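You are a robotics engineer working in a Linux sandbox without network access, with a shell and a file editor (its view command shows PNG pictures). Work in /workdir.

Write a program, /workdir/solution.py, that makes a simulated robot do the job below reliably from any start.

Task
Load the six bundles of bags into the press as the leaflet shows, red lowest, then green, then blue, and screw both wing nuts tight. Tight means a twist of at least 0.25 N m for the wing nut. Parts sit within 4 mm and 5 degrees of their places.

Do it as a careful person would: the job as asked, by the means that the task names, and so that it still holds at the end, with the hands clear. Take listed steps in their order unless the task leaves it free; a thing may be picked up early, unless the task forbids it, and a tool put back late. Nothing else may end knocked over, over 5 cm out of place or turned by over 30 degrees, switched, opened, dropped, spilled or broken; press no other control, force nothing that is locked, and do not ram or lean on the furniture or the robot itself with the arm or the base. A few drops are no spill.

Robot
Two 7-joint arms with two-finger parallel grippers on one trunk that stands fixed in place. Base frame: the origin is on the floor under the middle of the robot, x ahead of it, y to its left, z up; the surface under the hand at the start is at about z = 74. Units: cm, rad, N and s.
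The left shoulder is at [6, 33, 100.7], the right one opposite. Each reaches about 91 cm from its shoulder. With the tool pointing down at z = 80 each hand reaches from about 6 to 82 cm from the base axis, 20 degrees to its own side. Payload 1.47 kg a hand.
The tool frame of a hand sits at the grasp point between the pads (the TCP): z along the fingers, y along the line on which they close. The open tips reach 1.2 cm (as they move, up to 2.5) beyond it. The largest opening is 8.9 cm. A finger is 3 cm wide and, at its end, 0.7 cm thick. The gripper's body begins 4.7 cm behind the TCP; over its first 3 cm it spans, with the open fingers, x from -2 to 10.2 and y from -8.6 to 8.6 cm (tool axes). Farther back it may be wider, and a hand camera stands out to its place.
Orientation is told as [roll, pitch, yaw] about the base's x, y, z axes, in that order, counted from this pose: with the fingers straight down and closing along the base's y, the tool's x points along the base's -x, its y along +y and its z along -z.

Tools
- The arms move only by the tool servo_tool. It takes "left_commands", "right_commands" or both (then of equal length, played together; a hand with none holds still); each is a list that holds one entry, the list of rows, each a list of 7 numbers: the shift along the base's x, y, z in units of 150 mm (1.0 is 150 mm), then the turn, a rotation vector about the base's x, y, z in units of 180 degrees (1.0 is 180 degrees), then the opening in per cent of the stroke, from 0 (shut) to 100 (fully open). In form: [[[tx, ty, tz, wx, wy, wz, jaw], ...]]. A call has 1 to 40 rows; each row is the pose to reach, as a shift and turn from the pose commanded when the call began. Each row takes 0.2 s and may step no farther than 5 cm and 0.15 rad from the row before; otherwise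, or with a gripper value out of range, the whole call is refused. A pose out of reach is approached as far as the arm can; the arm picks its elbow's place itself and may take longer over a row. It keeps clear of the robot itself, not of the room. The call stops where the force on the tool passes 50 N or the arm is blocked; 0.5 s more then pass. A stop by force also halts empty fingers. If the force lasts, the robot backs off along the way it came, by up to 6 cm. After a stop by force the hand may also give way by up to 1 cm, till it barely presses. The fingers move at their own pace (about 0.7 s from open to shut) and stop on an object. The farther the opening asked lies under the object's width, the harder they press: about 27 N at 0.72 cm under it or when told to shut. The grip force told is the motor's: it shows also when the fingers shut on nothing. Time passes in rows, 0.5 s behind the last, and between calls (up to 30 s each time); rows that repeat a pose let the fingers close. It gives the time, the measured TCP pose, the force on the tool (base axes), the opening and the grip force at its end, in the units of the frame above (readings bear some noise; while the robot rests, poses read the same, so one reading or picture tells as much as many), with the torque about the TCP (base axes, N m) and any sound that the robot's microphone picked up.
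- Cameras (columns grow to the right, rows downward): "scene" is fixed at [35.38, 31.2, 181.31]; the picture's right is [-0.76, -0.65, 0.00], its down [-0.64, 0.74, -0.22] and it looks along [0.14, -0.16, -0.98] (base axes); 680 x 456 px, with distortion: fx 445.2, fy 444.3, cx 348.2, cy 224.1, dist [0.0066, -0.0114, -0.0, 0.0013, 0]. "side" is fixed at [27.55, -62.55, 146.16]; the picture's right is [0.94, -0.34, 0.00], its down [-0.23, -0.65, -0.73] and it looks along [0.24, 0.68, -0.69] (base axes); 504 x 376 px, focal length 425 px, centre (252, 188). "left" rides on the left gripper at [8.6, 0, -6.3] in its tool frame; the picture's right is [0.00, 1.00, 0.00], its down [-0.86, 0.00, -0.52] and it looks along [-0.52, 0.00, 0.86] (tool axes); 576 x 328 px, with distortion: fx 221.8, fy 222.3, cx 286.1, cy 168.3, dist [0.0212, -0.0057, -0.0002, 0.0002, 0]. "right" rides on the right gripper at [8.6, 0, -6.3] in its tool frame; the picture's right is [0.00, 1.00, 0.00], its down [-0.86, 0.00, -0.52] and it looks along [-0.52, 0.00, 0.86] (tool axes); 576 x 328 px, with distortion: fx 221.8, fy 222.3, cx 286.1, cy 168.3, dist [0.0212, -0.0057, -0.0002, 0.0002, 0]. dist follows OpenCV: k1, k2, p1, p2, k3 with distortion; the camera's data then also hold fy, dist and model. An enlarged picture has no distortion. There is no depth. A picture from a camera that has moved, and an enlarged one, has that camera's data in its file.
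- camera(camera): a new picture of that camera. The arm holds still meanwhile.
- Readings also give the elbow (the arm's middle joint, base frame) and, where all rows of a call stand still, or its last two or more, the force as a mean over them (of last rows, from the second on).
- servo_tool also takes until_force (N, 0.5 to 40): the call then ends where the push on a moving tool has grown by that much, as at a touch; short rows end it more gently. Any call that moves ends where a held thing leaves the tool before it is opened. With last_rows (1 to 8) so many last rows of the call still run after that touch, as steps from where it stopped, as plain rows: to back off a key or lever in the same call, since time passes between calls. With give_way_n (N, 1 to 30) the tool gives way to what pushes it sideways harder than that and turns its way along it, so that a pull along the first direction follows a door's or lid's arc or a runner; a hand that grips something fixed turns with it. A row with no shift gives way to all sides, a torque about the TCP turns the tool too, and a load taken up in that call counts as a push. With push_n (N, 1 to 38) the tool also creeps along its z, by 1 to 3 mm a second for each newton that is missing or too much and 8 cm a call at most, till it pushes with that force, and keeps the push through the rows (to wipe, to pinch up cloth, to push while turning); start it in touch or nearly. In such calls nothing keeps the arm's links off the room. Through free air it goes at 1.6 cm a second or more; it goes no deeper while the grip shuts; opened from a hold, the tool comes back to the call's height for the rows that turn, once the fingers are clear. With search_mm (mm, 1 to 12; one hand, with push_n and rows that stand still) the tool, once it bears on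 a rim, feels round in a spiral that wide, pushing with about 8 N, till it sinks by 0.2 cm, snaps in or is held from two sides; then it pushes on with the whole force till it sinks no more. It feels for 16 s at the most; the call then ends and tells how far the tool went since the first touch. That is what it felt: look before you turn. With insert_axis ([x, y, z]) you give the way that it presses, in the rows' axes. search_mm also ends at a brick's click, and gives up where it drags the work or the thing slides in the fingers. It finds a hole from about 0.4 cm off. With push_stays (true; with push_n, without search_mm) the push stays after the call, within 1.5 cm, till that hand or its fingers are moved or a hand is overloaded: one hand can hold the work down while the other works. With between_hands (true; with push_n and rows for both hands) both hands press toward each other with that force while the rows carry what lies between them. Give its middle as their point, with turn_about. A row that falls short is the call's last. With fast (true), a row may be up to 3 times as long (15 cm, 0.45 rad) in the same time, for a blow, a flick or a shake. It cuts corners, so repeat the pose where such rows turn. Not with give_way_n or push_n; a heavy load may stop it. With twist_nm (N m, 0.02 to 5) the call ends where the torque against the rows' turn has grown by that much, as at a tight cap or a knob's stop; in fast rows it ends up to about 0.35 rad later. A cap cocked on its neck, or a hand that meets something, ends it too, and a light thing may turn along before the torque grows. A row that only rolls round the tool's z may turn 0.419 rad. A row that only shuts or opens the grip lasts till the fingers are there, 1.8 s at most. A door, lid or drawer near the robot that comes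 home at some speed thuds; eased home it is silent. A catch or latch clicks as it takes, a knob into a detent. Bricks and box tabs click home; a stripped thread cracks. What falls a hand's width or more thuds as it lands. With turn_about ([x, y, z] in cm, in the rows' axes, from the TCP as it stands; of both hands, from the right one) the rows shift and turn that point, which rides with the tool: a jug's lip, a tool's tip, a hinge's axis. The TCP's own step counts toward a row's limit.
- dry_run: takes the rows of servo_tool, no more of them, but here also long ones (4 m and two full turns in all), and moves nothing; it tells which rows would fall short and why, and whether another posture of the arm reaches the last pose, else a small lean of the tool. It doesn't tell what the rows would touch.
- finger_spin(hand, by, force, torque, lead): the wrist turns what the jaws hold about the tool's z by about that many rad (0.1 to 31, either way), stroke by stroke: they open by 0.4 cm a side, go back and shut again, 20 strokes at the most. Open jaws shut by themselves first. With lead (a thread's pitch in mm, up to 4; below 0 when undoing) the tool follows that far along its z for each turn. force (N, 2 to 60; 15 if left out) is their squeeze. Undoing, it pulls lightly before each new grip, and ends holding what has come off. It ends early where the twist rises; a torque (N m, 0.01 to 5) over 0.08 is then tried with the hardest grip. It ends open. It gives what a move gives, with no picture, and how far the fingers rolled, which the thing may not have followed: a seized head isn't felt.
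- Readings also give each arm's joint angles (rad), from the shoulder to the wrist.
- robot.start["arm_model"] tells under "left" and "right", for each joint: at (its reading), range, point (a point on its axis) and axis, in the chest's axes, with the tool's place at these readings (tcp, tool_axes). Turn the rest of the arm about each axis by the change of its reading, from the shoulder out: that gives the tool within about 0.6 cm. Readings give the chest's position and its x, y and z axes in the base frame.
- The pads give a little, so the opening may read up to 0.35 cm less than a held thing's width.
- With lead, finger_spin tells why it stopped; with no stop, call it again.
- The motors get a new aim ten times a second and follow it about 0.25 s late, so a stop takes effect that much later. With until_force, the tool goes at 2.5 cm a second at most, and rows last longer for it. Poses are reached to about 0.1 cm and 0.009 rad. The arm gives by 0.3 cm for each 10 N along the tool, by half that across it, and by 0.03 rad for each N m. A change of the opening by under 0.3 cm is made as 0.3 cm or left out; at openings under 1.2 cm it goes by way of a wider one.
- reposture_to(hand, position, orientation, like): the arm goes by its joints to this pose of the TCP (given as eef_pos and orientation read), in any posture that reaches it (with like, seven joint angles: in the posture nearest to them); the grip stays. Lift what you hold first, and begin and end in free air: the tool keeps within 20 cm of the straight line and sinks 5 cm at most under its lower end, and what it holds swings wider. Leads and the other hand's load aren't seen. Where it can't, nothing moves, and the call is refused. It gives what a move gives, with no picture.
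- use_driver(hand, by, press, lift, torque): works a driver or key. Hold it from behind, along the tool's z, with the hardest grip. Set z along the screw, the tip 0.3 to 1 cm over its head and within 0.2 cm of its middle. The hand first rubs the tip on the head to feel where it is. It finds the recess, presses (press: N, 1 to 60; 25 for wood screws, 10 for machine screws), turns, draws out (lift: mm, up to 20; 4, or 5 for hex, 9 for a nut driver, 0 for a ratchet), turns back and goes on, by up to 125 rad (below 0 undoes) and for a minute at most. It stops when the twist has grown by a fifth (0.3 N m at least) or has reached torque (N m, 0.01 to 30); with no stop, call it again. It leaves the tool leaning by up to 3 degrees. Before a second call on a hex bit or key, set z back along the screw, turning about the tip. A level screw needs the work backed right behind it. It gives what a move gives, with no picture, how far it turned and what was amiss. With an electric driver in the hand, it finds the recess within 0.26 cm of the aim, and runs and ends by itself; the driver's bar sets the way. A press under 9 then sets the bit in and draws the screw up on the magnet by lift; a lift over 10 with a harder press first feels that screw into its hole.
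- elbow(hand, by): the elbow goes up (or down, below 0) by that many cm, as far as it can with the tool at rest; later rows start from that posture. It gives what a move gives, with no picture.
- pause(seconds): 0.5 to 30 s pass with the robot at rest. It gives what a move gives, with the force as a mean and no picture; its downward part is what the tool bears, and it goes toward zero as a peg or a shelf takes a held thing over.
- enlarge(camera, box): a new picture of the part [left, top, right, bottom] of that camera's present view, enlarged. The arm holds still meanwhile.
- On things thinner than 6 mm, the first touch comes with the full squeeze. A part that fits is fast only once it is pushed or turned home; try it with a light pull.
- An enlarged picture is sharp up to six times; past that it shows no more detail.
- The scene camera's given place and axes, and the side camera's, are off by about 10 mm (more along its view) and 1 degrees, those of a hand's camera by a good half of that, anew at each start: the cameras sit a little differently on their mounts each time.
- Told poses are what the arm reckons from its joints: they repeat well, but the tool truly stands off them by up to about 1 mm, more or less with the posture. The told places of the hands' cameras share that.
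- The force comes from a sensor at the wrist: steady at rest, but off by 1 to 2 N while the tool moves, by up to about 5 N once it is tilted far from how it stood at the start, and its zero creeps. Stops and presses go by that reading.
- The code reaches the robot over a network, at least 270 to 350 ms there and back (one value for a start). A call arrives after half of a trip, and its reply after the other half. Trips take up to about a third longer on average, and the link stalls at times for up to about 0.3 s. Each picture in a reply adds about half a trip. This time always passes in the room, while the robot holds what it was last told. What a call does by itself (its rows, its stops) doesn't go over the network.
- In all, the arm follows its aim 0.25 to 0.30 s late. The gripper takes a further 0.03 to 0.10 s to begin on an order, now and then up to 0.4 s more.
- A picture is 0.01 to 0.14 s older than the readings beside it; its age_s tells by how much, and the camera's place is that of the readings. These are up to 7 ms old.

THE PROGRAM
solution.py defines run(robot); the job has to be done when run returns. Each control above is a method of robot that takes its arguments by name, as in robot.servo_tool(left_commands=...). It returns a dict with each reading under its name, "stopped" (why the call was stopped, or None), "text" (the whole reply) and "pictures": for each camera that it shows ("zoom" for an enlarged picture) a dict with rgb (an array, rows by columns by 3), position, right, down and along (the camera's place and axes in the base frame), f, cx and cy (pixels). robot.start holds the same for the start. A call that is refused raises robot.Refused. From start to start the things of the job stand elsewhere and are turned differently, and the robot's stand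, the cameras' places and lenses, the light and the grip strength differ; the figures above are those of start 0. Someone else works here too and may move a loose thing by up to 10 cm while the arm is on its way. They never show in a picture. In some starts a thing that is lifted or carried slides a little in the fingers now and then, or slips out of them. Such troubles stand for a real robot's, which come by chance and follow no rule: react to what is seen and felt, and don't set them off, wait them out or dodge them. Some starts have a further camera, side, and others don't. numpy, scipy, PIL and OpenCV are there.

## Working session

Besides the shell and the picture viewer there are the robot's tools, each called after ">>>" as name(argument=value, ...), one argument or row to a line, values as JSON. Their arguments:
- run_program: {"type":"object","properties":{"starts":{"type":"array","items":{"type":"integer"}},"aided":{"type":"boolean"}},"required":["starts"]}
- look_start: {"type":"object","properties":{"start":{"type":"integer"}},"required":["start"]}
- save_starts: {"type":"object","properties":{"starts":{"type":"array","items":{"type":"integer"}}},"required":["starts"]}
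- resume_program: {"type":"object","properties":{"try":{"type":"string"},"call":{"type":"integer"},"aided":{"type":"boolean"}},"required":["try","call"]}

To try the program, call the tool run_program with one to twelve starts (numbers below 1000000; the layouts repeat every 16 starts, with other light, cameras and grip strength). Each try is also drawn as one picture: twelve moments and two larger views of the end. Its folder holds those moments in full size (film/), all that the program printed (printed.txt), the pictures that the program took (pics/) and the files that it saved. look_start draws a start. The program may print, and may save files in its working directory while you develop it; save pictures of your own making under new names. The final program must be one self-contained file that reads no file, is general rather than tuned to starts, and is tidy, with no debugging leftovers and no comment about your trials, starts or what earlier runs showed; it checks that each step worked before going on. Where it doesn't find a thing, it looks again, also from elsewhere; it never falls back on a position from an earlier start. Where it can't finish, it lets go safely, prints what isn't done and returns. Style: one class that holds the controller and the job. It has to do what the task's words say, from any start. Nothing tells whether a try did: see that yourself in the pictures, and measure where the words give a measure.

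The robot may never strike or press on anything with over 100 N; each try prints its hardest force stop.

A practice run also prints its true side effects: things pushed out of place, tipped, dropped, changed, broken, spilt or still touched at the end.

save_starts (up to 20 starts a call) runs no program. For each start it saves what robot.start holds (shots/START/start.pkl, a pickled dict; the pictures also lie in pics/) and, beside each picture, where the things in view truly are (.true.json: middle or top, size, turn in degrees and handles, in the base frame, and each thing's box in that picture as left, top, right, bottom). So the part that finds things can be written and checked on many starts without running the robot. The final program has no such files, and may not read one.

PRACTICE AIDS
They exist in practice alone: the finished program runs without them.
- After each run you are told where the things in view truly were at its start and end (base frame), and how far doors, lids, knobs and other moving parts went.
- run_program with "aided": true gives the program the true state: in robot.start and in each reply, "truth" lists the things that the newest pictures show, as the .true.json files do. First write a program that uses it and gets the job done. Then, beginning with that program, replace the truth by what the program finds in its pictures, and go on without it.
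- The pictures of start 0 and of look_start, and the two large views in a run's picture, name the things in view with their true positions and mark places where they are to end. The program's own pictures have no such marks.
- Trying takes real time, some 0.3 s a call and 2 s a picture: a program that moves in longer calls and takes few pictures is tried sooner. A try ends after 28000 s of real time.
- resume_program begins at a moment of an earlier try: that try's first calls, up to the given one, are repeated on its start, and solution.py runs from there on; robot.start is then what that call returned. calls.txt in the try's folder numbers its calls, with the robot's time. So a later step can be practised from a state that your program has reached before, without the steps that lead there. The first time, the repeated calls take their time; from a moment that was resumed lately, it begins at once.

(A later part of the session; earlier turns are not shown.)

```bash
cd /workdir; cat src/g_carry.py; cat dev/h.py dev/n2.py; cat dev/build.sh dev/lg dev/ed.py dev/vf.py
```

```text
    # ------------------------------------------------------------ picking up and putting down

    def feel(self, arm, goal, pace=0.5):
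        """Go toward the goal till the hand is there or bears on something. Gives how far above it the hand ends."""
        self.move(arm, goal, pace, until_force=2.5)
        self.check_hold(arm)
        return self.pose(arm)[2, 3] - goal[2, 3]

    def holds(self, arm):
        return arm.load is not None and self.gap(arm) > arm.hold.width - 0.6 and self.state[f"{arm.side}_grip_force"] > 1.0

    def check_hold(self, arm):
        if arm.load and not self.holds(arm):
            raise Mishap(f"the {arm.load.name} is not in the fingers")

    def look_at(self, arm, part):
        shape = KINDS[part.name].shape
        pose = self.pose(arm) @ arm.grip if arm.load is part else part.pose
        return self.look(arm, apply(pose, shape.middle), 2) if shape.radius < 4 else self.look(arm)

    def measure_resting(self, arm, part):
        """Measure a loose part afresh. Gives its change of pose; it counts as missing if it isn't there."""
        seen = self.resting(part.name, part.pose, [self.look_at(arm, part)], self.things(part))
        if seen.support < 0.55:
            self.parts.remove(part)
            raise Mishap(f"the {part.name} is not where it was")
        change, part.pose = seen.pose @ inverse(part.pose), seen.pose
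        return change

    def measure_grip(self, arm, view, doubt):
        """See how the load sits in the fingers."""
        hand, shape = self.pose(arm), KINDS[arm.load.name].shape
        spread = np.array([0.5, 0.1, 0.4, DEG, 6 * DEG, DEG])
        for wider in (1, 3):
            seen = fit([view], shape, hand @ shifted(arm.grip, arm.bias), doubt * spread * wider ** np.array([1, 0, 1, 0, 1, 0]), hand[:3, :3])
            if seen.support > 0.6:
                arm.grip = shifted(inverse(hand) @ seen.pose, -arm.bias)
                return
        raise Mishap(f"the {arm.load.name} can't be made out in the fingers")

    def allow_for_squeeze(self, arm):
        """A squeezed part looks smaller and so farther off: learn by how much, while its height is still known."""
        hand, middle = self.pose(arm), KINDS[arm.load.name].shape.middle
        self.measure_grip(arm, self.look_at(arm, arm.load), 0.5)
        sight = apply(arm.grip, middle) - arm.mount[:3, 3]
        error = (apply(hand @ arm.grip, middle) - apply(arm.load.pose, middle))[2]
        arm.bias = sight * np.clip(error / min(hand[2, :3] @ sight, -3), -0.03, 0.06)
        arm.grip = shifted(arm.grip, -arm.bias)

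    def measure_bed(self, arm, view, place, doubt):
        """Where the view shows the bed to be: by the rods, or else by the tray that the place lies in."""
        base = self.bed if place.threaded else next(part for part in self.stack[::-1] if "bundle" not in part.name)
        blockers = self.things(base) + ([(KINDS[arm.load.name].shape, self.pose(arm) @ arm.grip)] if arm.load else [])
        seen = fit([view], KINDS[base.name].shape, self.bed.pose @ base.seat,
                   doubt * np.array([0.4, 0.4, 0.2, 0.3 * DEG, 0.3 * DEG, 1.5 * DEG]), blockers=blockers)
        if seen.support < 0.5 or np.linalg.norm((seen.pose - self.bed.pose @ base.seat)[:3, 3]) > 0.7:
            raise Mishap("the press is not where it was")
        return seen.pose @ inverse(base.seat)

    def approach(self, arm, part, way, opening):
        """Hover over a resting part and measure it afresh. Gives the way's goal, put right for that."""
        self.park(self.other(arm))
        self.set_opening(arm, opening)
        self.travel(arm, way.path[0])
        arm.way = way
        self.move(arm, shifted(way.goal, UP * way.rise))
        goal = self.measure_resting(arm, part) @ way.goal
        self.move(arm, shifted(goal, UP * way.rise))
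        return goal

    def withdraw(self, arm):
        """Go straight up, and back to where the arm's way began."""
        if arm.way:
            height = arm.way.goal[2, 3] + arm.way.rise - self.pose(arm)[2, 3]
            if height > 0.5:
                self.lift(arm, height, pace=1.5)
            self.move(arm, arm.way.high)
            arm.way = None

    def pick(self, plan):
        arm, part = plan.arm, plan.part
        goal = self.approach(arm, part, plan.pick, plan.hold.width + 1.2)
        left, before = self.feel(arm, goal), part.pose
        self.measure_resting(arm, part)
        if left > 0.3 or apart(before, part.pose, KINDS[part.name].shape) > 0.8:
            raise Mishap(f"the fingers don't fit around the {part.name}")
        arm.load, arm.hold, arm.grip, arm.bias = part, plan.hold, inverse(self.pose(arm)) @ part.pose, np.zeros(3)
        self.set_opening(arm, plan.hold.width - plan.hold.squeeze)
        self.check_hold(arm)
        if part.name == "buffer":
            self.allow_for_squeeze(arm)
        self.lift(arm, 3, pace=0.7)
        self.withdraw(arm)
        self.check_hold(arm)

    def aim(self, plan, doubt):
        """Measure the load and its place. Gives the hand's pose that brings the two together."""
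        arm, place = plan.arm, plan.place
        view = self.look_at(arm, plan.part) if doubt < 1 else self.look(arm)
        self.measure_grip(arm, view, doubt)
        if apart(arm.grip, plan.grip, KINDS[plan.part.name].shape) > 0.8:
            raise Mishap(f"the {plan.part.name} has shifted in the fingers")
        return (place.pose if place.seat is None else self.measure_bed(arm, view, place, doubt) @ place.release) @ inverse(arm.grip)

    def lower(self, arm, goal, slack, beyond, pace=0.5):
        """Lower the load to within `slack` of the goal. Where it catches, lift it and try again a little aside."""
        aim, centre, caught, tries = goal, goal, np.inf, 0
        while True:
            height = self.feel(arm, shifted(aim, -UP * beyond), pace) - beyond
            say("height", round(height, 2))
            if height < slack + min(0.15, 0.04 * tries):
                return
            if height < caught - 0.5:
                centre, caught, tries = aim, height, 0
            tries += 1
            if tries > 10:
                raise Mishap(f"the {arm.load.name} does not go down to its place")
            aim = shifted(centre, 0.08 * np.sqrt(tries) * heading(2.4 * tries))
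            aim = turned(aim, UP * (tries // 3) * (-1) ** tries * 0.25 * DEG, (aim @ arm.grip)[:3, 3])
            self.lift(arm, 0.7)
            self.move(arm, shifted(aim, UP * (height + 0.7)))

    def deliver(self, plan):
        arm, part, way, place = plan.arm, plan.part, plan.put, plan.place
        self.park(self.other(arm))
        self.travel(arm, way.path[0])
        self.check_hold(arm)
        goal = self.aim(plan, 1.0)
        arm.way = way
        self.move(arm, shifted(goal, UP * way.rise + way.aside))
        goal = self.aim(plan, 0.6)
        if part.name in LET_GO and place.threaded:
            self.move(arm, shifted(goal, UP * (way.rise - 1.9)), pace=1)
            self.lower(arm, goal, 0.45, 0, pace=0.14)
        else:
            self.move(arm, shifted(goal, UP * way.rise), pace=2)
            self.lower(arm, goal, *((0.4, 0.1) if place.threaded else (0.12, 0.6) if place.seat is not None else (0.5, 0.8)))
        part.pose, arm.load = place.pose, None
        self.set_opening(arm, arm.hold.width + 0.6)
        self.lift(arm, 2, pace=0.7)
        self.lift(arm, way.rise - 2, pace=2)
        if place.seat is not None:
            self.check_seat(arm, part, place)
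        self.withdraw(arm)

    def check_seat(self, arm, part, place):
        """Count the part as loaded if it is seen in its seat."""
        view, shape = self.look(arm), KINDS[part.name].shape
        seat = self.measure_bed(arm, view, place, 0.6) @ place.seat
        seen = fit([view], shape, seat, [0.25, 0.25, 0.15, 1.5 * DEG, 1.5 * DEG, (0.01 if is_round(part.name) else 2) * DEG],
                   blockers=self.things(part))
        offset = apply(seen.pose, shape.middle) - apply(seat, shape.middle)
        askew = np.linalg.norm(turn_of(seen.pose[:3, :3] @ seat[:3, :3].T))
        say("seat", part.name, round(seen.support, 2), offset.round(2), round(askew / DEG, 1))
        limits = (0.4, 0.6, 7 * DEG) if place.threaded else (0.28, 0.15, 2.2 * DEG)
        if seen.support < 0.55 or (np.array([np.hypot(*offset[:2]), offset[2], askew]) > limits).any():
            part.pose = seen.pose
            raise Mishap(f"the {part.name} is not in its seat")
        part.seat = place.seat
        self.stack.append(part)

    def carry(self, plan):
        if plan.arm.load is None:
            self.pick(plan)
        self.deliver(plan)

    def drag(self, plan):
        arm, part = plan.arm, plan.part
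        goal = self.approach(arm, part, plan.press, plan.opening)
        if 0.2 < self.feel(arm, shifted(goal, -UP * 0.8)) < 1.4:
            self.move(arm, shifted(self.pose(arm), plan.shift), pace=0.5, push_n=4, insert_axis=[0, 0, -1])
        self.withdraw(arm)
        self.parts.remove(part)
        self.search(part.pose[:3, 3] + plan.shift)

    def recover(self):
        """After a mishap: get the hands clear, and find out what is held and where the loose parts now are."""
        self.state = self.robot.pause(seconds=1.0)
        arm = max(self.arms, key=lambda arm: (arm.way is not None, arm.load is not None, self.pose(arm)[0, 3]))
        near = self.pose(arm)[:3, 3]
        if arm.load and not self.holds(arm):
            self.parts.remove(arm.load)
            arm.load = None
            self.set_opening(arm, arm.hold.width + 0.6)
        self.withdraw(arm)
        if not arm.load:
            self.search(near)


# ---- dev harness: logs calls and fits, dumps the world after each step
import pickle, time, traceback, os, sys, json
np.set_printoptions(precision=2, suppress=True, linewidth=170)
TN={'press bed':'bed','press board':'board','top board':'top board','press beam':'beam','red banded bundle':'red bundle','green banded bundle':'green bundle','blue banded bundle':'blue bundle','rubber buffer':'buffer','washer':'washer','wing nut':'nut'}
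class Counting:
    limit = 1100
    def __init__(s, robot, start, n): s.r, s.start, s.n, s.truth, s.Refused, s.quiet = robot, start, n, None, robot.Refused, True
    def __getattr__(s, k):
        f = getattr(s.r, k)
        def g(**kw):
            try: r = f(**kw)
            except s.Refused as e:
                say('REFUSED', k, e, {a: np.round(b, 2).tolist() if not isinstance(b, str) else b for a, b in kw.items() if 'commands' not in a}); raise
            s.n += 1
            if s.n > s.limit: raise RuntimeError('call limit')
            if 'truth' in r and r['truth']: s.truth = r['truth']
            opts = {a: b for a, b in kw.items() if 'commands' not in a and a not in ('position', 'orientation', 'like')}
            side = kw.get('hand') or ('left' if 'left_commands' in kw else 'right')
            line = f"{s.n} {k} {opts}"
            if side + '_eef_pos' in r:
                line += f" t={r['time_s']} {side[0]} p={np.array(r[side+'_eef_pos'])} F={np.array(r[side+'_ft_force'])} T={np.array(r[side+'_ft_torque'])} gap={r[side+'_finger_gap']} g={r[side+'_grip_force']}"
            if r.get('stopped'): line += f" STOP {r['stopped']}"
            extra = [l for l in r.get('text', '').split('\n') if l and not l.startswith(('left_', 'right_', 'time_s', 'chest'))]
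            open('log.txt', 'a').write(line + '\n' + ''.join('      | ' + l[:300] + '\n' for l in extra if k not in ('camera', 'enlarge')))
            return r
        return g
def say(*a):
    line = ' '.join(str(x) for x in a); open('log.txt', 'a').write('## ' + line + '\n')
def ft(P, arm): return np.array(P.state[arm.side + '_ft_force']), np.array(P.state[arm.side + '_ft_torque'])
def p6(T): return f'{T[:3,3]} {np.degrees(turn_of(T[:3,:3])).round(1)}'
import types
def convert(x, to, memo):
    if id(x) in memo: return memo[id(x)]
    if isinstance(x, (Record, types.SimpleNamespace)):
        y = memo[id(x)] = to(); vars(y).update({k: convert(v, to, memo) for k, v in vars(x).items()}); return y
    if type(x) in (list, tuple): return type(x)(convert(v, to, memo) for v in x)
    if type(x) is dict: return {k: convert(v, to, memo) for k, v in x.items()}
    return x
def save(obj, path): pickle.dump(convert(obj, types.SimpleNamespace, {}), open(path, 'wb'))
def load(path): return convert(pickle.load(open(path, 'rb')), Record, {})
def dump(P, tag=''):
    d = {k: v for k, v in P.__dict__.items() if k != 'robot' and not callable(v)}
    if d['clutter'] is not None: d['clutter'] = d['clutter'].astype(np.float16)
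    d['state'] = {k: v for k, v in d['state'].items() if k != 'pictures'}
    save(dict(world=d, start={k: v if k != 'pictures' else {n: {a: b[:] if a == 'x' else b if a != 'rgb' else np.zeros(b.shape[:2] + (0,)) for a, b in pic.items()} for n, pic in v.items()} for k, v in P.robot.start.items()}), f'w{P.robot.n:04d}.pkl')
    say('dump', P.robot.n, tag)
def restore(robot, path, n):
    D = load(path)
    P = PressLoader.__new__(PressLoader); P.__dict__.update(D['world'])
    for a in P.arms:
        if not hasattr(a, 'hold'): a.hold = None
    P.random, P.mishaps = np.random.default_rng(0), 0; P.clutter = P.clutter.astype(float)
    P.robot = Counting(robot, D['start'], n)
    P.state = P.robot.pause(seconds=0.5)
    return P
def instrument(P, keep=True):
    global fit
    plain = fit
    def logged(views, shape, pose, spread, axes=np.eye(3), blockers=(), searches=(1, 0.3)):
        r = plain(views, shape, pose, spread, axes, blockers, searches)
        name = next((k for k, v in KINDS.items() if v.shape is shape), '?')
        mid = apply(r.pose, shape.middle); t = ''
        tr = [x for x in (P.robot.truth or []) if TN.get(x.get('name')) == name and 'centre' in x]
        if tr:
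            x = min(tr, key=lambda x: np.linalg.norm(np.array(x['centre']) - mid))
            t = f" vs truth {mid - np.array(x['centre'])} yaw {np.degrees(bearing(r.pose[:3,0])):.1f}/{x.get('yaw')}"
        say(f'fit {name} sup {r.support:.2f} n {r.points} moved {mid - apply(pose, shape.middle)} {np.degrees(turn_of(r.pose[:3,:3] @ pose[:3,:3].T)).round(1)}{t}')
        if keep:
            os.makedirs('fits', exist_ok=True); v = views[0]
            k = len(os.listdir('fits'))
            save(dict(view=Record(rgb=v.rgb, focal=v.focal, centre=v.centre, pose=v.pose, blockers=v.blockers), name=name, pose=pose, spread=spread, axes=axes, blockers=list(blockers), result=r), f'fits/{P.robot.n:04d}_{k}.pkl')
        return r
    fit = logged
def fill(P, layers):
    for layer in layers:
        fails = 0
        for _ in range(16):
            if not P.free_seats(layer): break
            try:
                P.advance(layer); dump(P, layer.name); P.mishaps = 0
            except Mishap as e:
                say('MISHAP', e); print(P.robot.n, 'MISHAP', e); fails += 1; P.mishaps += 1
                if fails > 5: raise
                P.recover(); dump(P, 'recovered')

def roll(P, arm): return P.angles(arm)[6] * roll_sense(arm.chain)
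def twist(P, arm, angle, step=0.4, **options):
    count = int(abs(angle) / step) + 1
    rows = [(np.zeros(3), -UP * angle * k / count, arm.opening) for k in [*range(1, count + 1), count]]
    try: stopped = P.play(arm, rows, **options)
    except Mishap as e:
        if step < 0.15 or 'stopped' in str(e): raise
        return twist(P, arm, angle, 0.14, **options)
    say('twist', round(angle, 2), 'q', P.angles(arm), 'ori', P.state[arm.side + '_orientation'])
    return stopped
def see_nut(P, arm, nut):
    v = P.look(arm, apply(nut.pose, KINDS['nut'].shape.middle), 2)
    s = fit([v], KINDS['nut'].shape, nut.pose, [0.1, 0.1, 0.2, 3 * DEG, 3 * DEG, 12 * DEG], blockers=P.things(nut))
    say('nut seen', round(s.support, 2), p6(inverse(P.bed.pose) @ s.pose))
    return s
def nut_test(P, swing):
    layer = LAYERS[-1]
    for _ in range(4):
        try:
            held = [a.load for a in P.arms if a.load]
            plan = P.best_plan(held or P.loose('nut'), P.places_in(layer))
            arm, nut, way, place = plan.arm, plan.part, plan.put, plan.place
            say('plan', plan.cost, p6(way.goal))
            if not held: P.pick(plan)
            P.park(P.other(arm)); P.travel(arm, way.path[0]); P.check_hold(arm)
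            goal = P.aim(plan, 1.0); arm.way = way
            P.move(arm, shifted(goal, UP * way.rise))
            goal = P.aim(plan, 0.6)
            break
        except Mishap as e:
            say('MISHAP', e); P.recover()
    say('grip', p6(arm.grip), 'goal', p6(goal))
    P.move(arm, shifted(goal, UP * 0.8), pace=1); dump(P, 'over rod')
    h = P.feel(arm, shifted(goal, -UP * 0.8), 0.08) - 0.8; say('nut height', h); print('touch', round(h, 2), end=' ')
    P.state = P.robot.pause(seconds=0.5)
    nut.pose = P.pose(arm) @ arm.grip; see_nut(P, arm, nut)
    if swing:
        pivot = (P.pose(arm) @ arm.grip)[:3, 3] - P.pose(arm)[:3, 3]
        for k in range(2):
            pivot = (P.pose(arm) @ arm.grip)[:3, 3] - P.pose(arm)[:3, 3]
            twist(P, arm, 0.3, 0.06, push_n=2, insert_axis=[0, 0, -1], turn_about=pivot.tolist())
            say('height', P.pose(arm)[2, 3] - goal[2, 3])
        P.lift(arm, 0.4, pace=0.08, until_force=2.5); say('pull', P.pose(arm)[2, 3] - goal[2, 3])
        if not P.state['stopped']: P.feel(arm, shifted(P.pose(arm), -UP * 0.8), 0.08)
    nut.pose = P.pose(arm) @ arm.grip; arm.load = None
    P.set_opening(arm, 5.8); s = see_nut(P, arm, nut)
    P.lift(arm, 3, pace=0.7); see_nut(P, arm, nut)
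    if swing: P.lift(arm, 3); twist(P, arm, -0.6, 0.12)
    P.withdraw(arm); dump(P, 'nut on rod')
    top = (P.bed.pose @ place.release)[:3, 3]; nut.pose = flat(*top, bearing(nut.pose[:3, 0]))
    options = []
    for a in P.arms:
        g = frame(top + UP * (0.25 + tip(1.9)), tool_axes(bearing(top - a.chain.points[0])))
        options.append((P.way_finder(a, g[None], 4, 5.8, P.things(nut))[1](0), a))
    way, arm = min(options, key=lambda o: o[0].cost)
    P.park(P.other(arm)); P.set_opening(arm, 5.8); P.travel(arm, way.path[0]); arm.way = way
    P.move(arm, shifted(way.goal, UP * 4))
    s = see_nut(P, arm, nut)
    if s.support < 0.6: print('no nut'); P.withdraw(arm); P.parts.remove(nut); return
    nut.pose = flat(*s.pose[:3, 3], bearing(s.pose[:3, 0]))
    back = wrap(bearing(P.pose(arm)[:3, 0]) - bearing(nut.pose[:3, 0]) + roll(P, arm) + 1.2, np.pi) - 1.2 - roll(P, arm)
    twist(P, arm, back)
    s = see_nut(P, arm, nut); nut.pose = flat(*s.pose[:3, 3], bearing(s.pose[:3, 0]))
    P.feel(arm, frame(nut.pose[:3, 3] + UP * (0.25 + tip(1.9)), P.pose(arm)[:3, :3])); dump(P, 'around nut')
    s = see_nut(P, arm, nut)
    P.move(arm, frame(s.pose[:3, 3] + UP * (0.25 + tip(1.9)), P.pose(arm)[:3, :3])); nut.pose = flat(*s.pose[:3, 3], bearing(s.pose[:3, 0]))
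    z0 = P.pose(arm)[2, 3]
    for stroke in range(6):
        grip = inverse(P.pose(arm)) @ nut.pose
        P.set_opening(arm, 0.9); stopped = False
        total = (2.6 if stroke == 0 else 1.9) - roll(P, arm)
        for k in range(3 if stroke < 3 else 1):
            stopped = twist(P, arm, total / (3 if stroke < 3 else 1), 0.2 if stroke < 4 else 0.4, push_n=2.5, twist_nm=0.15)
            say('stroke', stroke, 'z', round(P.pose(arm)[2, 3] - z0, 2))
            if stopped: break
        hand = P.pose(arm); nut.pose = hand @ grip
        P.set_opening(arm, 5.8); s = see_nut(P, arm, nut)
        print(round((inverse(P.bed.pose) @ s.pose)[2, 3], 2), end=' ')
        if s.support < 0.6 or stopped: break
        nut.pose = flat(*s.pose[:3, 3], bearing(s.pose[:3, 0]))
        twist(P, arm, -np.pi)
        P.move(arm, frame(np.r_[hand[:2, 3], nut.pose[2, 3] + 0.25 + tip(1.9)], tool_axes(bearing(P.pose(arm)[:3, 0]))))
    P.lift(arm, 4.5, pace=1.5); twist(P, arm, -roll(P, arm)); P.withdraw(arm)
    nut.seat = place.seat; P.stack.append(nut)
    return place.seat
def ring_test(P, used):
    P.check_seat = lambda arm, part, place: (P.look(arm), P.parts.remove(part))
    P.missing = lambda name: 0
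    for layer in LAYERS[-2], LAYERS[-3], LAYERS[-2], LAYERS[-3]:
        places = [p for p in P.places_in(layer) if used is None or p.seat[0, 3] != used[0, 3]]
        try:
            P.bring(P.loose(layer.name), places)
        except Mishap as e:
            say('MISHAP', e); print(P.robot.n, e); P.recover()
            if any(a.load for a in P.arms): return
def run(robot):
    P = PressLoader(Counting(robot, robot.start, 0)); P.robot.limit = 260
    try:
        P.survey(); dump(P, 'survey'); instrument(P)
        ring_test(P, nut_test(P, P.bed.pose[0, 3] < 63))
    except Exception:
        say(traceback.format_exc()); print(traceback.format_exc()[-300:])
#!/bin/bash
# build.sh [extra dev files...]: concatenates src/*.py (+ extras) into solution.py and /tmp/lib/sol.py
cd /workdir; mkdir -p /tmp/lib; cat src/*.py > /tmp/lib/sol.py; cat src/*.py "$@" > solution.py; python -m py_compile solution.py && rm -rf __pycache__ && wc -l solution.py
#!/bin/bash
# lg run [from] [to]: compact log
f=/workdir/runs/$1/log.txt; grep -v "joints allow\||  *stopped in row" $f | awk -v a=${2:-0} -v b=${3:-99999} '{ if ($1+0>0) n=$1+0; if (n>=a && n<=b) print }' | sed -e "s/servo_tool //; s/STOP stopped in row \([0-9]*\) ([a-z]* hand): the force on the tool changed by as much.*/TOUCH r\1/; s/  */ /g; s/{} //; s/'//g" | cut -c1-${W:-190}
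def sub(p,*pairs):
    s=open(p).read()
    for a,b in pairs:
        assert s.count(a)==1,(p,a,s.count(a))
        s=s.replace(a,b)
    open(p,'w').write(s)
def cut(p,a,b,new):
    s=open(p).read(); i=s.index(a); j=s.index(b,i) if b else len(s); open(p,'w').write(s[:i]+new+s[j:])
# vf.py out cols scale run:call[,call..] ...   overlay logged fits (crop around the fitted part unless scale<0)
from util import *
out,cols,sc=sys.argv[1],int(sys.argv[2]),float(sys.argv[3]); ims=[]
for a in sys.argv[4:]:
    run,calls=a.split(':')
    for c in calls.split(','):
        fs=sorted(glob.glob(f'/workdir/runs/{run}/fits/{int(c):04d}_*.pkl'),key=lambda f:int(f.split('_')[-1][:-4]))
        ds=[load(f) for f in fs]; v=ds[0]['view']
        im=cv2.resize(v.rgb[:,:,::-1],None,fx=sc,fy=sc,interpolation=cv2.INTER_CUBIC).copy()
        im=np.clip(255*(im/255.)**.7,0,255).astype(np.uint8)
        for d in ds[:3]:
            for u in (outline_in_view(v,KINDS[d['name']].shape,d['result'].pose,np.eye(3),d['blockers']).pixels+.5)*sc:
                im[max(0,int(u[1]-.5)):int(u[1]+1.5),max(0,int(u[0]-.5)):int(u[0]+1.5)]=(255,0,255)
        cv2.putText(im,f"{run[-6:]}:{c} "+' '.join(f"{d['result'].support:.2f}" for d in ds[:3]),(4,16),0,.5,(0,255,255),1)
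        ims.append(im)
cv2.imwrite(out,grid(ims,cols)); print(grid(ims,cols).shape, v.rgb.shape)
```

```bash
cd /workdir; ls runs | tail -30; ls runs/018_start1 | head -30; W=230 dev/lg 018_start1 25 125
```

```text
011_start7
012_start10
012_start11
012_start12
012_start13
012_start14
012_start15
012_start2
012_start4
012_start5
012_start6
012_start8
012_start9
013_start0
014_start3
015_start3
016_start2
016_start3
016_start4
016_start6
017_start0
017_start1
017_start14
017_start3
017_start5
017_start9
018_start1
018_start2
018_start4
018_start9
calls.txt
film
film.png
fits
log.txt
pics
printed.txt
solution.py
w0033.pkl
w0054.pkl
w0062.pkl
w0071.pkl
25 camera {camera: right}
26 reposture_to {hand: right} t=57.7 r p=[ 57.57 -0.44 103.99] F=[ 0.1 0.2 -0.5] T=[-0.04 0.01 -0.01] gap=8.88 g=0.0
27 camera {camera: right}
28 reposture_to {hand: right} t=61.1 r p=[ 57.58 -0.41 103.99] F=[ 0.2 0. -0.4] T=[0.01 0.04 0.01] gap=8.88 g=0.1
29 camera {camera: right}
30 reposture_to {hand: right} t=70.1 r p=[ 69.9 -13.77 104.98] F=[ 0.3 0.1 -0.5] T=[0. 0.01 0.01] gap=8.88 g=0.1
31 camera {camera: right}
32 reposture_to {hand: right} t=72.5 r p=[ 74.74 -41.54 104.98] F=[ 0.6 0.6 -0.7] T=[-0.06 0.04 -0.04] gap=8.88 g=0.2
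33 camera {camera: right}
## dump 33 survey
## plan 0.9204218212176587 [63.14 11.62 93.01] [-124. -44.3 -86.8]
34 t=104.4 r p=[ 74.77 -41.47 105.02] F=[ 0.8 0. -0.6] T=[-0.01 0.06 -0.01] gap=6.09 g=0.0
35 reposture_to {hand: right} t=109.0 r p=[ 73.02 -36.93 104.02] F=[ 0.6 0.4 -0.6] T=[-0.04 0.07 -0.01] gap=6.09 g=0.2
36 t=111.4 r p=[ 73.04 -37.05 84.82] F=[ 0.4 0. -0.4] T=[ 0.03 0.03 -0.01] gap=6.09 g=0.0
37 enlarge {camera: right, box: [143, 38, 431, 202]}
## fit nut sup 0.93 n 248 moved [-0.17 -0.23 -0.02] [ 0. -0. -0.3] vs truth [-0.1 -0.07 0.02] yaw -74.4/-74.0
38 t=113.5 r p=[ 72.92 -37.2 84.94] F=[ 0.4 0.3 -0.4] T=[-0.03 0.05 0. ] gap=6.09 g=0.1
39 {until_force: 2.5} t=117.8 r p=[ 72.83 -37.2 76.85] F=[ 0.4 0. -0.2] T=[0.01 0.05 0.01] gap=6.09 g=0.1
40 enlarge {camera: right, box: [141, 136, 429, 300]}
## fit nut sup 0.93 n 256 moved [ 0.03 0.01 -0.03] [-0. -0.1 0.2] vs truth [-0.07 -0.07 -0.01] yaw -74.2/-74.0
41 t=119.8 r p=[ 72.92 -37.21 76.89] F=[ 0.7 -0.1 -0.6] T=[0.02 0.04 0.01] gap=4.92 g=25.6
42 t=122.1 r p=[ 72.83 -37.25 79.92] F=[ 0.2 0. -0.8] T=[0.01 0.02 0. ] gap=4.92 g=25.7
43 t=124.1 r p=[ 72.87 -37.19 84.93] F=[ 0.4 0. -0.9] T=[0.02 0.04 0.01] gap=4.92 g=25.7
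44 t=126.6 r p=[ 73.05 -37.05 103.99] F=[ 0.3 -0.1 -0.9] T=[0.04 0.02 0. ] gap=4.92 g=25.1
## REFUSED reposture_to it found no way there; nothing moved {hand: right, position: [63.14, 11.62, 104.0], orientation: [0.0, 1.22, -2.45], like: [0.62, 0.45, 0.02, 1.93, -0.09, -0.46, 0.06]}
45 {until_force: 8} t=130.9 r p=[ 75.79 -31.71 102.45] F=[ 0.6 -0.3 -0.8] T=[0.05 0.07 0.01] gap=4.92 g=25.9
46 {until_force: 8} t=134.7 r p=[ 77.46 -24.61 101.53] F=[ 0.5 -0.1 -0.8] T=[0.01 0.05 0.01] gap=4.92 g=25.8
47 {until_force: 8} t=139.1 r p=[ 77.37 -16.33 101.21] F=[ 0.7 0.3 -0.8] T=[ 0. 0.05 -0.02] gap=4.92 g=26.1
48 {until_force: 8} t=143.8 r p=[ 75.24 -6.99 101.62] F=[ 0.6 0.2 -1. ] T=[0.02 0.01 0.01] gap=4.92 g=25.7
49 {until_force: 8} t=149.8 r p=[ 70.45 2.79 102.61] F=[ 0.5 0.3 -0.9] T=[ 0.03 -0.03 0. ] gap=4.92 g=26.1
50 {until_force: 8} t=156.1 r p=[ 63.21 11.54 103.95] F=[ 0.4 0.2 -1. ] T=[ 0.06 -0.05 0.01] gap=4.92 g=24.8
51 camera {camera: right}
## fit nut sup 0.94 n 254 moved [ 0.04 -0.07 -0.03] [ 0.2 -0.5 0.4] vs truth [ 0.04 -0.07 0.03] yaw 129.5/130.0
## fit bed sup 0.91 n 340 moved [-0.13 0.15 -0.09] [0.2 0.3 0.3] vs truth [-0.06 0.02 -0.04] yaw 89.7/-90.0
52 t=158.6 r p=[63.05 11.77 95.84] F=[ 0.4 0.2 -0.8] T=[ 0.04 -0.01 0.02] gap=4.92 g=25.2
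53 enlarge {camera: right, box: [143, 137, 431, 301]}
## fit nut sup 0.90 n 252 moved [ 0.01 0.01 -0. ] [-0.3 0.4 0. ] vs truth [ 0.09 -0.13 0.01] yaw 129.7/130.0
## fit bed sup 0.91 n 245 moved [-0.09 0.06 -0.01] [0.3 0.4 0.4] vs truth [-0.03 -0.07 0.04] yaw 89.8/-90.0
## grip [-0.39 0.05 2.22] [-83.3 84.2 -58.8] goal [63.03 11.68 93.15] [-123.8 -43.7 -86.2]
54 t=161.0 r p=[62.92 11.71 93.94] F=[ 0.4 0.3 -0.8] T=[ 0.03 -0.03 0. ] gap=4.92 g=25.8
## dump 54 over rod
55 {until_force: 2.5} t=165.8 r p=[63.1 11.67 92.36] F=[ 0.7 0.3 -1. ] T=[ 0.05 -0.03 0.03] gap=4.92 g=25.8
## nut height -0.7857146209400583
56 pause {seconds: 0.5} t=167.2 r p=[63.1 11.66 92.36] F=[ 0.5 0.4 -1. ] T=[ 0.06 -0.03 0.02] gap=4.92 g=25.9
57 enlarge {camera: right, box: [143, 136, 431, 300]}
## fit nut sup 0.89 n 254 moved [-0. 0. -0.] [-0.8 -0.1 -0. ] vs truth [ 0.14 -0.14 0.04] yaw 129.7/130.0
## nut seen 0.89 [ 8.79 0.03 17.23] [ 0.5 0.4 40.3]
58 t=169.3 r p=[63.11 11.65 92.37] F=[ 0.5 0.1 -0.5] T=[ 0.07 -0.02 0.03] gap=5.79 g=0.1
59 enlarge {camera: right, box: [143, 137, 431, 301]}
## fit nut sup 0.93 n 256 moved [-0.02 0.03 -0.18] [-0.2 -0.2 0.1] vs truth [ 0.12 -0.1 0.06] yaw 129.8/130.0
## nut seen 0.93 [ 8.83 0.05 17.05] [ 0.2 -0.1 40.4]
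60 t=172.2 r p=[63.1 11.67 95.36] F=[ 0.5 0.2 -0.5] T=[ 0.04 -0.01 0.01] gap=5.79 g=0.0
61 enlarge {camera: right, box: [144, 157, 432, 321]}
## fit nut sup 0.91 n 248 moved [-0.07 0.03 -0.13] [0.7 0.4 0.4] vs truth [ 0.07 -0.11 0.12] yaw 130.2/130.0
## nut seen 0.91 [ 8.84 0.11 17.11] [ 0.4 -1.2 40.8]
62 t=174.8 r p=[ 63.14 11.59 103.95] F=[ 0.6 0.1 -0.8] T=[ 0.08 -0.06 0.05] gap=5.79 g=0.0
## dump 62 nut on rod
63 reposture_to {hand: right} t=177.8 r p=[ 61.53 -25.45 109.09] F=[ 0.5 0.4 -0.8] T=[-0.04 0. -0.03] gap=5.79 g=0.2
64 reposture_to {hand: right} t=180.1 r p=[ 29.96 -37.98 109.98] F=[ 0.3 0.1 -0.5] T=[0.01 0.04 0. ] gap=5.79 g=0.1
65 t=181.7 l p=[ 30.01 33. 109.97] F=[-0.4 0.3 -0.2] T=[-0.05 -0.05 0.01] gap=5.79 g=0.0
66 reposture_to {hand: left} t=184.9 l p=[ 64.7 12.82 104. ] F=[-0.5 0.6 -0.5] T=[-0.09 -0.05 0.01] gap=5.79 g=0.2
67 t=186.6 l p=[64.58 12.93 98.81] F=[-0.4 0.3 -0.1] T=[-0.05 -0.05 0.01] gap=5.79 g=0.1
68 enlarge {camera: left, box: [146, 100, 434, 264]}
## fit nut sup 0.93 n 249 moved [-0.02 -0.02 -0.86] [-0.7 -0.6 0.2] vs truth [ 9.95 23.45 17.44] yaw 129.9/112.0
## nut seen 0.93 [ 8.76 0. 17.13] [-0.4 0.9 40.5]
69 t=189.6 l p=[64.59 12.95 98.78] F=[-0.6 0.3 -0.4] T=[-0.05 -0.07 0.01] gap=5.79 g=0.0
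## twist -2.6 q [ 0.59 0.55 -0.38 1.27 0.2 1.36 2.48] ori [-0.002, -0.001, -0.874]
70 enlarge {camera: left, box: [145, 96, 433, 260]}
## fit nut sup 0.94 n 194 moved [-0.13 0.01 -0.21] [ 0.1 -0.5 -0.5] vs truth [ 0.03 -0.16 -0.08] yaw 129.3/130.0
## nut seen 0.94 [ 8.77 0.13 16.91] [-0.5 0.1 40. ]
71 {until_force: 2.5} t=193.2 l p=[64.57 12.79 93.7 ] F=[-0.3 0.2 -0.1] T=[-0.03 -0.04 0.01] gap=5.79 g=0.1
## dump 71 around nut
72 enlarge {camera: left, box: [147, 151, 435, 315]}
## fit nut sup 0.92 n 189 moved [-0. -0. -0.] [-1.1 -0.3 0.3] vs truth [ 0.04 -0.16 -0.08] yaw 129.7/130.0
## nut seen 0.92 [ 8.75 0.12 16.91] [ 0.1 1.1 40.3]
73 t=195.2 l p=[64.57 12.82 93.73] F=[-0.5 0.2 0.1] T=[-0.04 -0.06 0.01] gap=5.79 g=0.1
74 t=197.3 l p=[64.58 12.83 93.73] F=[ 0.3 0.3 -0.1] T=[-0.02 -0.02 0.01] gap=1.89 g=24.5
75 {push_n: 2.5, twist_nm: 0.15} t=200.2 l p=[64.47 12.84 93.7 ] F=[-2.7 0.1 2.9] T=[ 0. -0.02 0.05] gap=1.89 g=24.5
## twist 1.69 q [ 0.4 0.54 -0.09 1.39 0.05 1.21 0.88] ori [0.0, -0.002, -2.569]
## stroke 0 z -0.03
76 {push_n: 2.5, twist_nm: 0.15} t=203.0 l p=[64.49 12.93 93.65] F=[-3.1 2.2 2. ] T=[-0.02 -0.01 0.05] gap=1.89 g=24.6
## twist 1.69 q [ 0.19 0.55 0.19 1.4 -0.11 1.21 -0.72] ori [-0.005, -0.005, 2.025]
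## stroke 0 z -0.08
77 {push_n: 2.5, twist_nm: 0.15} t=205.9 l p=[64.6 12.89 93.59] F=[0.6 2.2 2.6] T=[ 0.03 -0.08 0.02] gap=1.89 g=24.5
## twist 1.69 q [-0.02 0.58 0.48 1.39 -0.27 1.23 -2.33] ori [-0.002, -0.002, 0.328]
## stroke 0 z -0.14
78 t=207.6 l p=[64.54 12.84 93.41] F=[-0.5 0.6 -0.1] T=[-0.1 -0.08 0.01] gap=5.79 g=0.1
79 enlarge {camera: left, box: [147, 155, 435, 319]}
## fit nut sup 0.83 n 184 moved [-0.01 0.01 0.04] [ 0.6 -0.1 0.6] vs truth [ 0.08 -0.13 -0.08] yaw -160.7/-160.0
## nut seen 0.83 [ 8.82 0.08 16.81] [ -0.7 -0.4 109.9]
80 t=210.8 l p=[64.57 12.85 93.43] F=[-0.4 0.4 -0.3] T=[-0.06 -0.05 0.01] gap=5.79 g=0.0
## twist -3.14 q [ 0.36 0.54 -0.04 1.39 0.02 1.21 0.65] ori [-0.002, -0.002, -2.812]
81 t=212.3 l p=[64.61 12.91 93.67] F=[-0.4 0.4 -0.3] T=[-0.07 -0.05 0.01] gap=5.79 g=0.1
82 t=213.9 l p=[64.61 12.89 93.66] F=[-0.2 0.1 -0.2] T=[-0.06 -0.05 0.01] gap=1.89 g=25.3
83 {push_n: 2.5, twist_nm: 0.15} t=216.0 l p=[64.58 12.85 93.61] F=[-1.3 0.1 2.8] T=[-0.09 0.05 0.04] gap=1.89 g=25.6
## twist 0.85 q [ 0.26 0.54 0.1 1.39 -0.06 1.21 -0.15] ori [-0.002, 0.0, 2.625]
## stroke 1 z -0.12
84 {push_n: 2.5, twist_nm: 0.15} t=218.1 l p=[64.54 12.82 93.59] F=[-2.6 -0.1 2.6] T=[-0.06 0.07 0.04] gap=1.89 g=25.5
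## twist 0.85 q [ 0.15 0.55 0.25 1.39 -0.13 1.22 -0.96] ori [0.0, 0.002, 1.773]
## stroke 1 z -0.14
85 {push_n: 2.5, twist_nm: 0.15} t=220.2 l p=[64.5 12.83 93.58] F=[-2.7 -0.7 2. ] T=[-0.06 0. 0.04] gap=1.89 g=25.0
## twist 0.85 q [ 0.05 0.57 0.39 1.39 -0.22 1.23 -1.76] ori [0.002, 0.002, 0.922]
## stroke 1 z -0.15
86 t=221.8 l p=[64.57 12.92 93.5 ] F=[-0.1 0.6 -0.1] T=[-0.09 0. 0.01] gap=5.79 g=0.2
87 enlarge {camera: left, box: [147, 151, 435, 315]}
## fit nut sup 0.88 n 185 moved [ 0.04 -0. 0.09] [0.2 0.1 0.3] vs truth [ 0.04 -0.14 0.03] yaw 53.6/54.0
## nut seen 0.88 [ 8.8 0.13 16.82] [ 0.4 -0.2 -35.7]
88 t=225.1 l p=[64.54 12.92 93.48] F=[-0.5 0.6 -0.3] T=[-0.09 -0.06 0.01] gap=5.79 g=0.1
## twist -3.14 q [ 0.43 0.54 -0.13 1.4 0.07 1.2 1.22] ori [0.0, 0.005, -2.216]
89 t=226.6 l p=[64.56 12.76 93.57] F=[-0.4 0.2 -0.3] T=[-0.04 -0.04 0.01] gap=5.79 g=0.0
90 t=228.2 l p=[64.49 12.81 93.57] F=[-2.9 1.5 0.3] T=[-0.03 -0.02 0.01] gap=1.89 g=26.7
91 {push_n: 2.5, twist_nm: 0.15} t=230.9 l p=[64.48 12.89 93.53] F=[-4.1 2. 2. ] T=[-0.09 0.03 0.05] gap=1.89 g=26.7
## twist 1.04 q [ 0.3 0.54 0.04 1.39 -0.03 1.22 0.24] ori [-0.004, -0.005, 3.035]
## stroke 2 z -0.2
92 {push_n: 2.5, twist_nm: 0.15} t=233.2 l p=[64.49 12.97 93.5 ] F=[-2.3 2.9 2.9] T=[-0.02 0.1 0.04] gap=1.89 g=26.6
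## twist 1.04 q [ 0.17 0.55 0.22 1.4 -0.12 1.21 -0.75] ori [-0.002, -0.002, 1.993]
## stroke 2 z -0.23
93 {push_n: 2.5, twist_nm: 0.15} t=235.5 l p=[64.59 12.92 93.46] F=[-3.9 3.1 3.1] T=[-0.07 0.04 0.03] gap=1.89 g=26.4
## twist 1.04 q [ 0.05 0.57 0.39 1.39 -0.23 1.22 -1.73] ori [0.002, -0.005, 0.955]
## stroke 2 z -0.27
94 t=237.6 l p=[64.58 12.93 93.47] F=[-0.1 0.4 -0.2] T=[-0.07 -0.01 0. ] gap=5.79 g=0.0
95 enlarge {camera: left, box: [144, 151, 432, 315]}
## fit nut sup 0.85 n 226 moved [-0.09 0.01 0.02] [0.3 0.3 0.7] vs truth [ 0.03 -0.18 0.03] yaw -123.8/-123.0
## nut seen 0.85 [ 8.76 0.14 16.72] [ -0.4 -0.5 146.8]
96 t=240.9 l p=[64.57 12.79 93.3 ] F=[ 0.2 0.9 -0.1] T=[-0.12 0.03 0.01] gap=5.79 g=0.1
## twist -3.14 q [ 0.42 0.55 -0.12 1.4 0.07 1.21 1.25] ori [-0.002, -0.002, -2.187]
97 t=242.3 l p=[64.57 12.93 93.55] F=[-0.3 0.4 -0.1] T=[-0.07 -0.03 0.01] gap=5.79 g=0.1
98 t=243.9 l p=[64.57 12.93 93.54] F=[-0.2 0.4 -0.1] T=[-0.08 -0.02 0.01] gap=1.89 g=25.0
99 {push_n: 2.5, twist_nm: 0.15} t=248.6 l p=[64.52 12.83 93.42] F=[-3. 0. 2.5] T=[-0.06 -0.01 0.05] gap=1.89 g=24.7
## twist 3.14 q [ 0.04 0.57 0.4 1.39 -0.23 1.23 -1.73] ori [0.002, 0.002, 0.949]
## stroke 3 z -0.31
100 t=250.3 l p=[64.6 12.93 93.36] F=[-0.4 0.5 -0.3] T=[-0.09 -0.05 0.01] gap=5.79 g=0.0
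101 enlarge {camera: left, box: [147, 152, 435, 316]}
## fit nut sup 0.90 n 223 moved [ 0. -0.06 0.05] [ 0.4 -0. 0.2] vs truth [ 0.06 -0.14 -0.05] yaw 56.1/57.0
## nut seen 0.9 [ 8.8 0.12 16.64] [ 0.4 -0.2 -33.2]
102 t=253.5 l p=[64.62 12.92 93.36] F=[-0.4 0.6 -0.1] T=[-0.1 -0.05 0.01] gap=5.79 g=0.1
## twist -3.14 q [ 0.41 0.54 -0.12 1.4 0.07 1.2 1.25] ori [0.004, 0.0, -2.189]
103 t=255.0 l p=[64.49 12.85 93.42] F=[-0.6 0.5 -0.2] T=[-0.09 -0.07 0.01] gap=5.79 g=0.0
104 t=256.7 l p=[64.5 12.83 93.42] F=[-0.4 0.6 -0.1] T=[-0.14 -0.06 0.01] gap=1.89 g=26.8
105 {push_n: 2.5, twist_nm: 0.15} t=259.6 l p=[64.55 12.94 93.34] F=[3.1 3.3 1.6] T=[-0.06 0.02 0.04] gap=1.89 g=26.6
## twist 3.15 q [ 0.04 0.56 0.4 1.41 -0.23 1.21 -1.73] ori [-0.007, -0.005, 0.944]
## stroke 4 z -0.39
106 t=262.1 l p=[64.55 12.93 93.34] F=[-0.4 0.4 -0.4] T=[-0.07 -0.04 0.01] gap=5.79 g=0.1
107 enlarge {camera: left, box: [147, 151, 435, 315]}
## fit nut sup 0.83 n 220 moved [ 0.02 -0.08 0.01] [ 0.3 1. -0.1] vs truth [ 0.03 -0.16 -0.02] yaw -124.3/-123.0
## nut seen 0.83 [ 8.77 0.14 16.57] [ -0.1 -0.4 146.3]
108 t=265.2 l p=[64.4 12.82 93.15] F=[-0.2 0.4 -0.1] T=[-0.06 -0.02 0.01] gap=5.79 g=0.1
## twist -3.14 q [ 0.41 0.54 -0.11 1.41 0.06 1.2 1.24] ori [-0.002, -0.002, -2.197]
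109 t=266.7 l p=[64.59 12.88 93.37] F=[-0.4 0.8 -0.3] T=[-0.13 -0.04 0. ] gap=5.79 g=0.2
110 t=268.3 l p=[64.61 12.98 93.35] F=[-2.4 1.9 -0.1] T=[-0.11 0.04 0.01] gap=1.89 g=24.8
111 {push_n: 2.5, twist_nm: 0.15} t=272.1 l p=[64.47 12.78 93.27] F=[-4. 0.2 1.7] T=[-0.12 -0.01 0.04] gap=1.89 g=25.2
## twist 3.14 q [ 0.04 0.58 0.41 1.39 -0.23 1.23 -1.74] ori [0.003, 0.004, 0.941]
## stroke 5 z -0.46
112 t=274.1 l p=[64.47 12.78 93.28] F=[-0.2 0.7 -0.3] T=[-0.11 -0.01 0.01] gap=5.79 g=0.0
113 enlarge {camera: left, box: [146, 153, 434, 317]}
## fit nut sup 0.83 n 215 moved [0. 0.02 0.04] [ 0.6 -0.1 1. ] vs truth [ 0.03 -0.17 0.02] yaw 56.4/57.0
## nut seen 0.83 [ 8.77 0.14 16.51] [ 0.5 -0.4 -32.9]
114 t=277.4 l p=[64.58 12.97 93.18] F=[-0.3 0.5 0.1] T=[-0.09 -0.02 0.01] gap=5.79 g=0.1
## twist -3.14 q [ 0.41 0.54 -0.11 1.4 0.06 1.2 1.24] ori [0.0, 0.0, -2.19]
115 t=278.8 l p=[64.53 12.75 93.29] F=[0. 0.7 0. ] T=[-0.12 0.02 0.01] gap=5.79 g=0.0
116 t=280.8 l p=[64.51 12.73 97.85] F=[-0.4 0.6 -0.3] T=[-0.09 -0.03 0.01] gap=5.79 g=0.0
117 t=282.7 l p=[64.51 12.71 97.8 ] F=[-0.2 0.4 0.1] T=[-0.07 -0.01 0.01] gap=5.79 g=0.0
## twist 1.25 q [ 0.27 0.52 0.09 1.3 -0.05 1.32 0.05] ori [-0.002, 0.003, 2.836]
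118 t=284.2 l p=[64.47 12.74 98.77] F=[-0.1 0.7 -0.1] T=[-0.12 0. 0.01] gap=5.79 g=0.1
119 t=285.8 l p=[ 64.67 12.9 104. ] F=[-0.4 0.5 -0.3] T=[-0.08 -0.03 0.01] gap=5.79 g=0.0
120 reposture_to {hand: left} t=291.3 l p=[ 30.01 33.03 109.93] F=[-0.3 0.4 0. ] T=[-0.05 -0.03 0.01] gap=5.79 g=0.1
121 t=292.8 r p=[ 30.04 -37.93 110. ] F=[ 0.3 0.2 -0.8] T=[-0.03 0.04 -0.01] gap=4.2 g=0.1
122 reposture_to {hand: right} t=296.0 r p=[ 74.75 -16.17 103.97] F=[ 0.5 0.2 -0.5] T=[-0.01 0.04 -0.02] gap=4.2 g=0.0
123 t=298.5 r p=[ 74.61 -16.3 86.29] F=[ 0.5 0.4 -0.6] T=[-0.05 0.05 -0.01] gap=4.2 g=0.0
124 enlarge {camera: right, box: [143, 107, 431, 271]}
## fit washer sup 0.99 n 99 moved [ 0.1 -0.1 0.01] [-0. 0. -0.] vs truth [ 0.08 -0.03 0.05] yaw -0.0/-91.0
125 t=300.6 r p=[ 74.78 -16.29 86.33] F=[ 0.6 0.3 -0.5] T=[-0.04 0.04 0. ] gap=4.2 g=0.1
```

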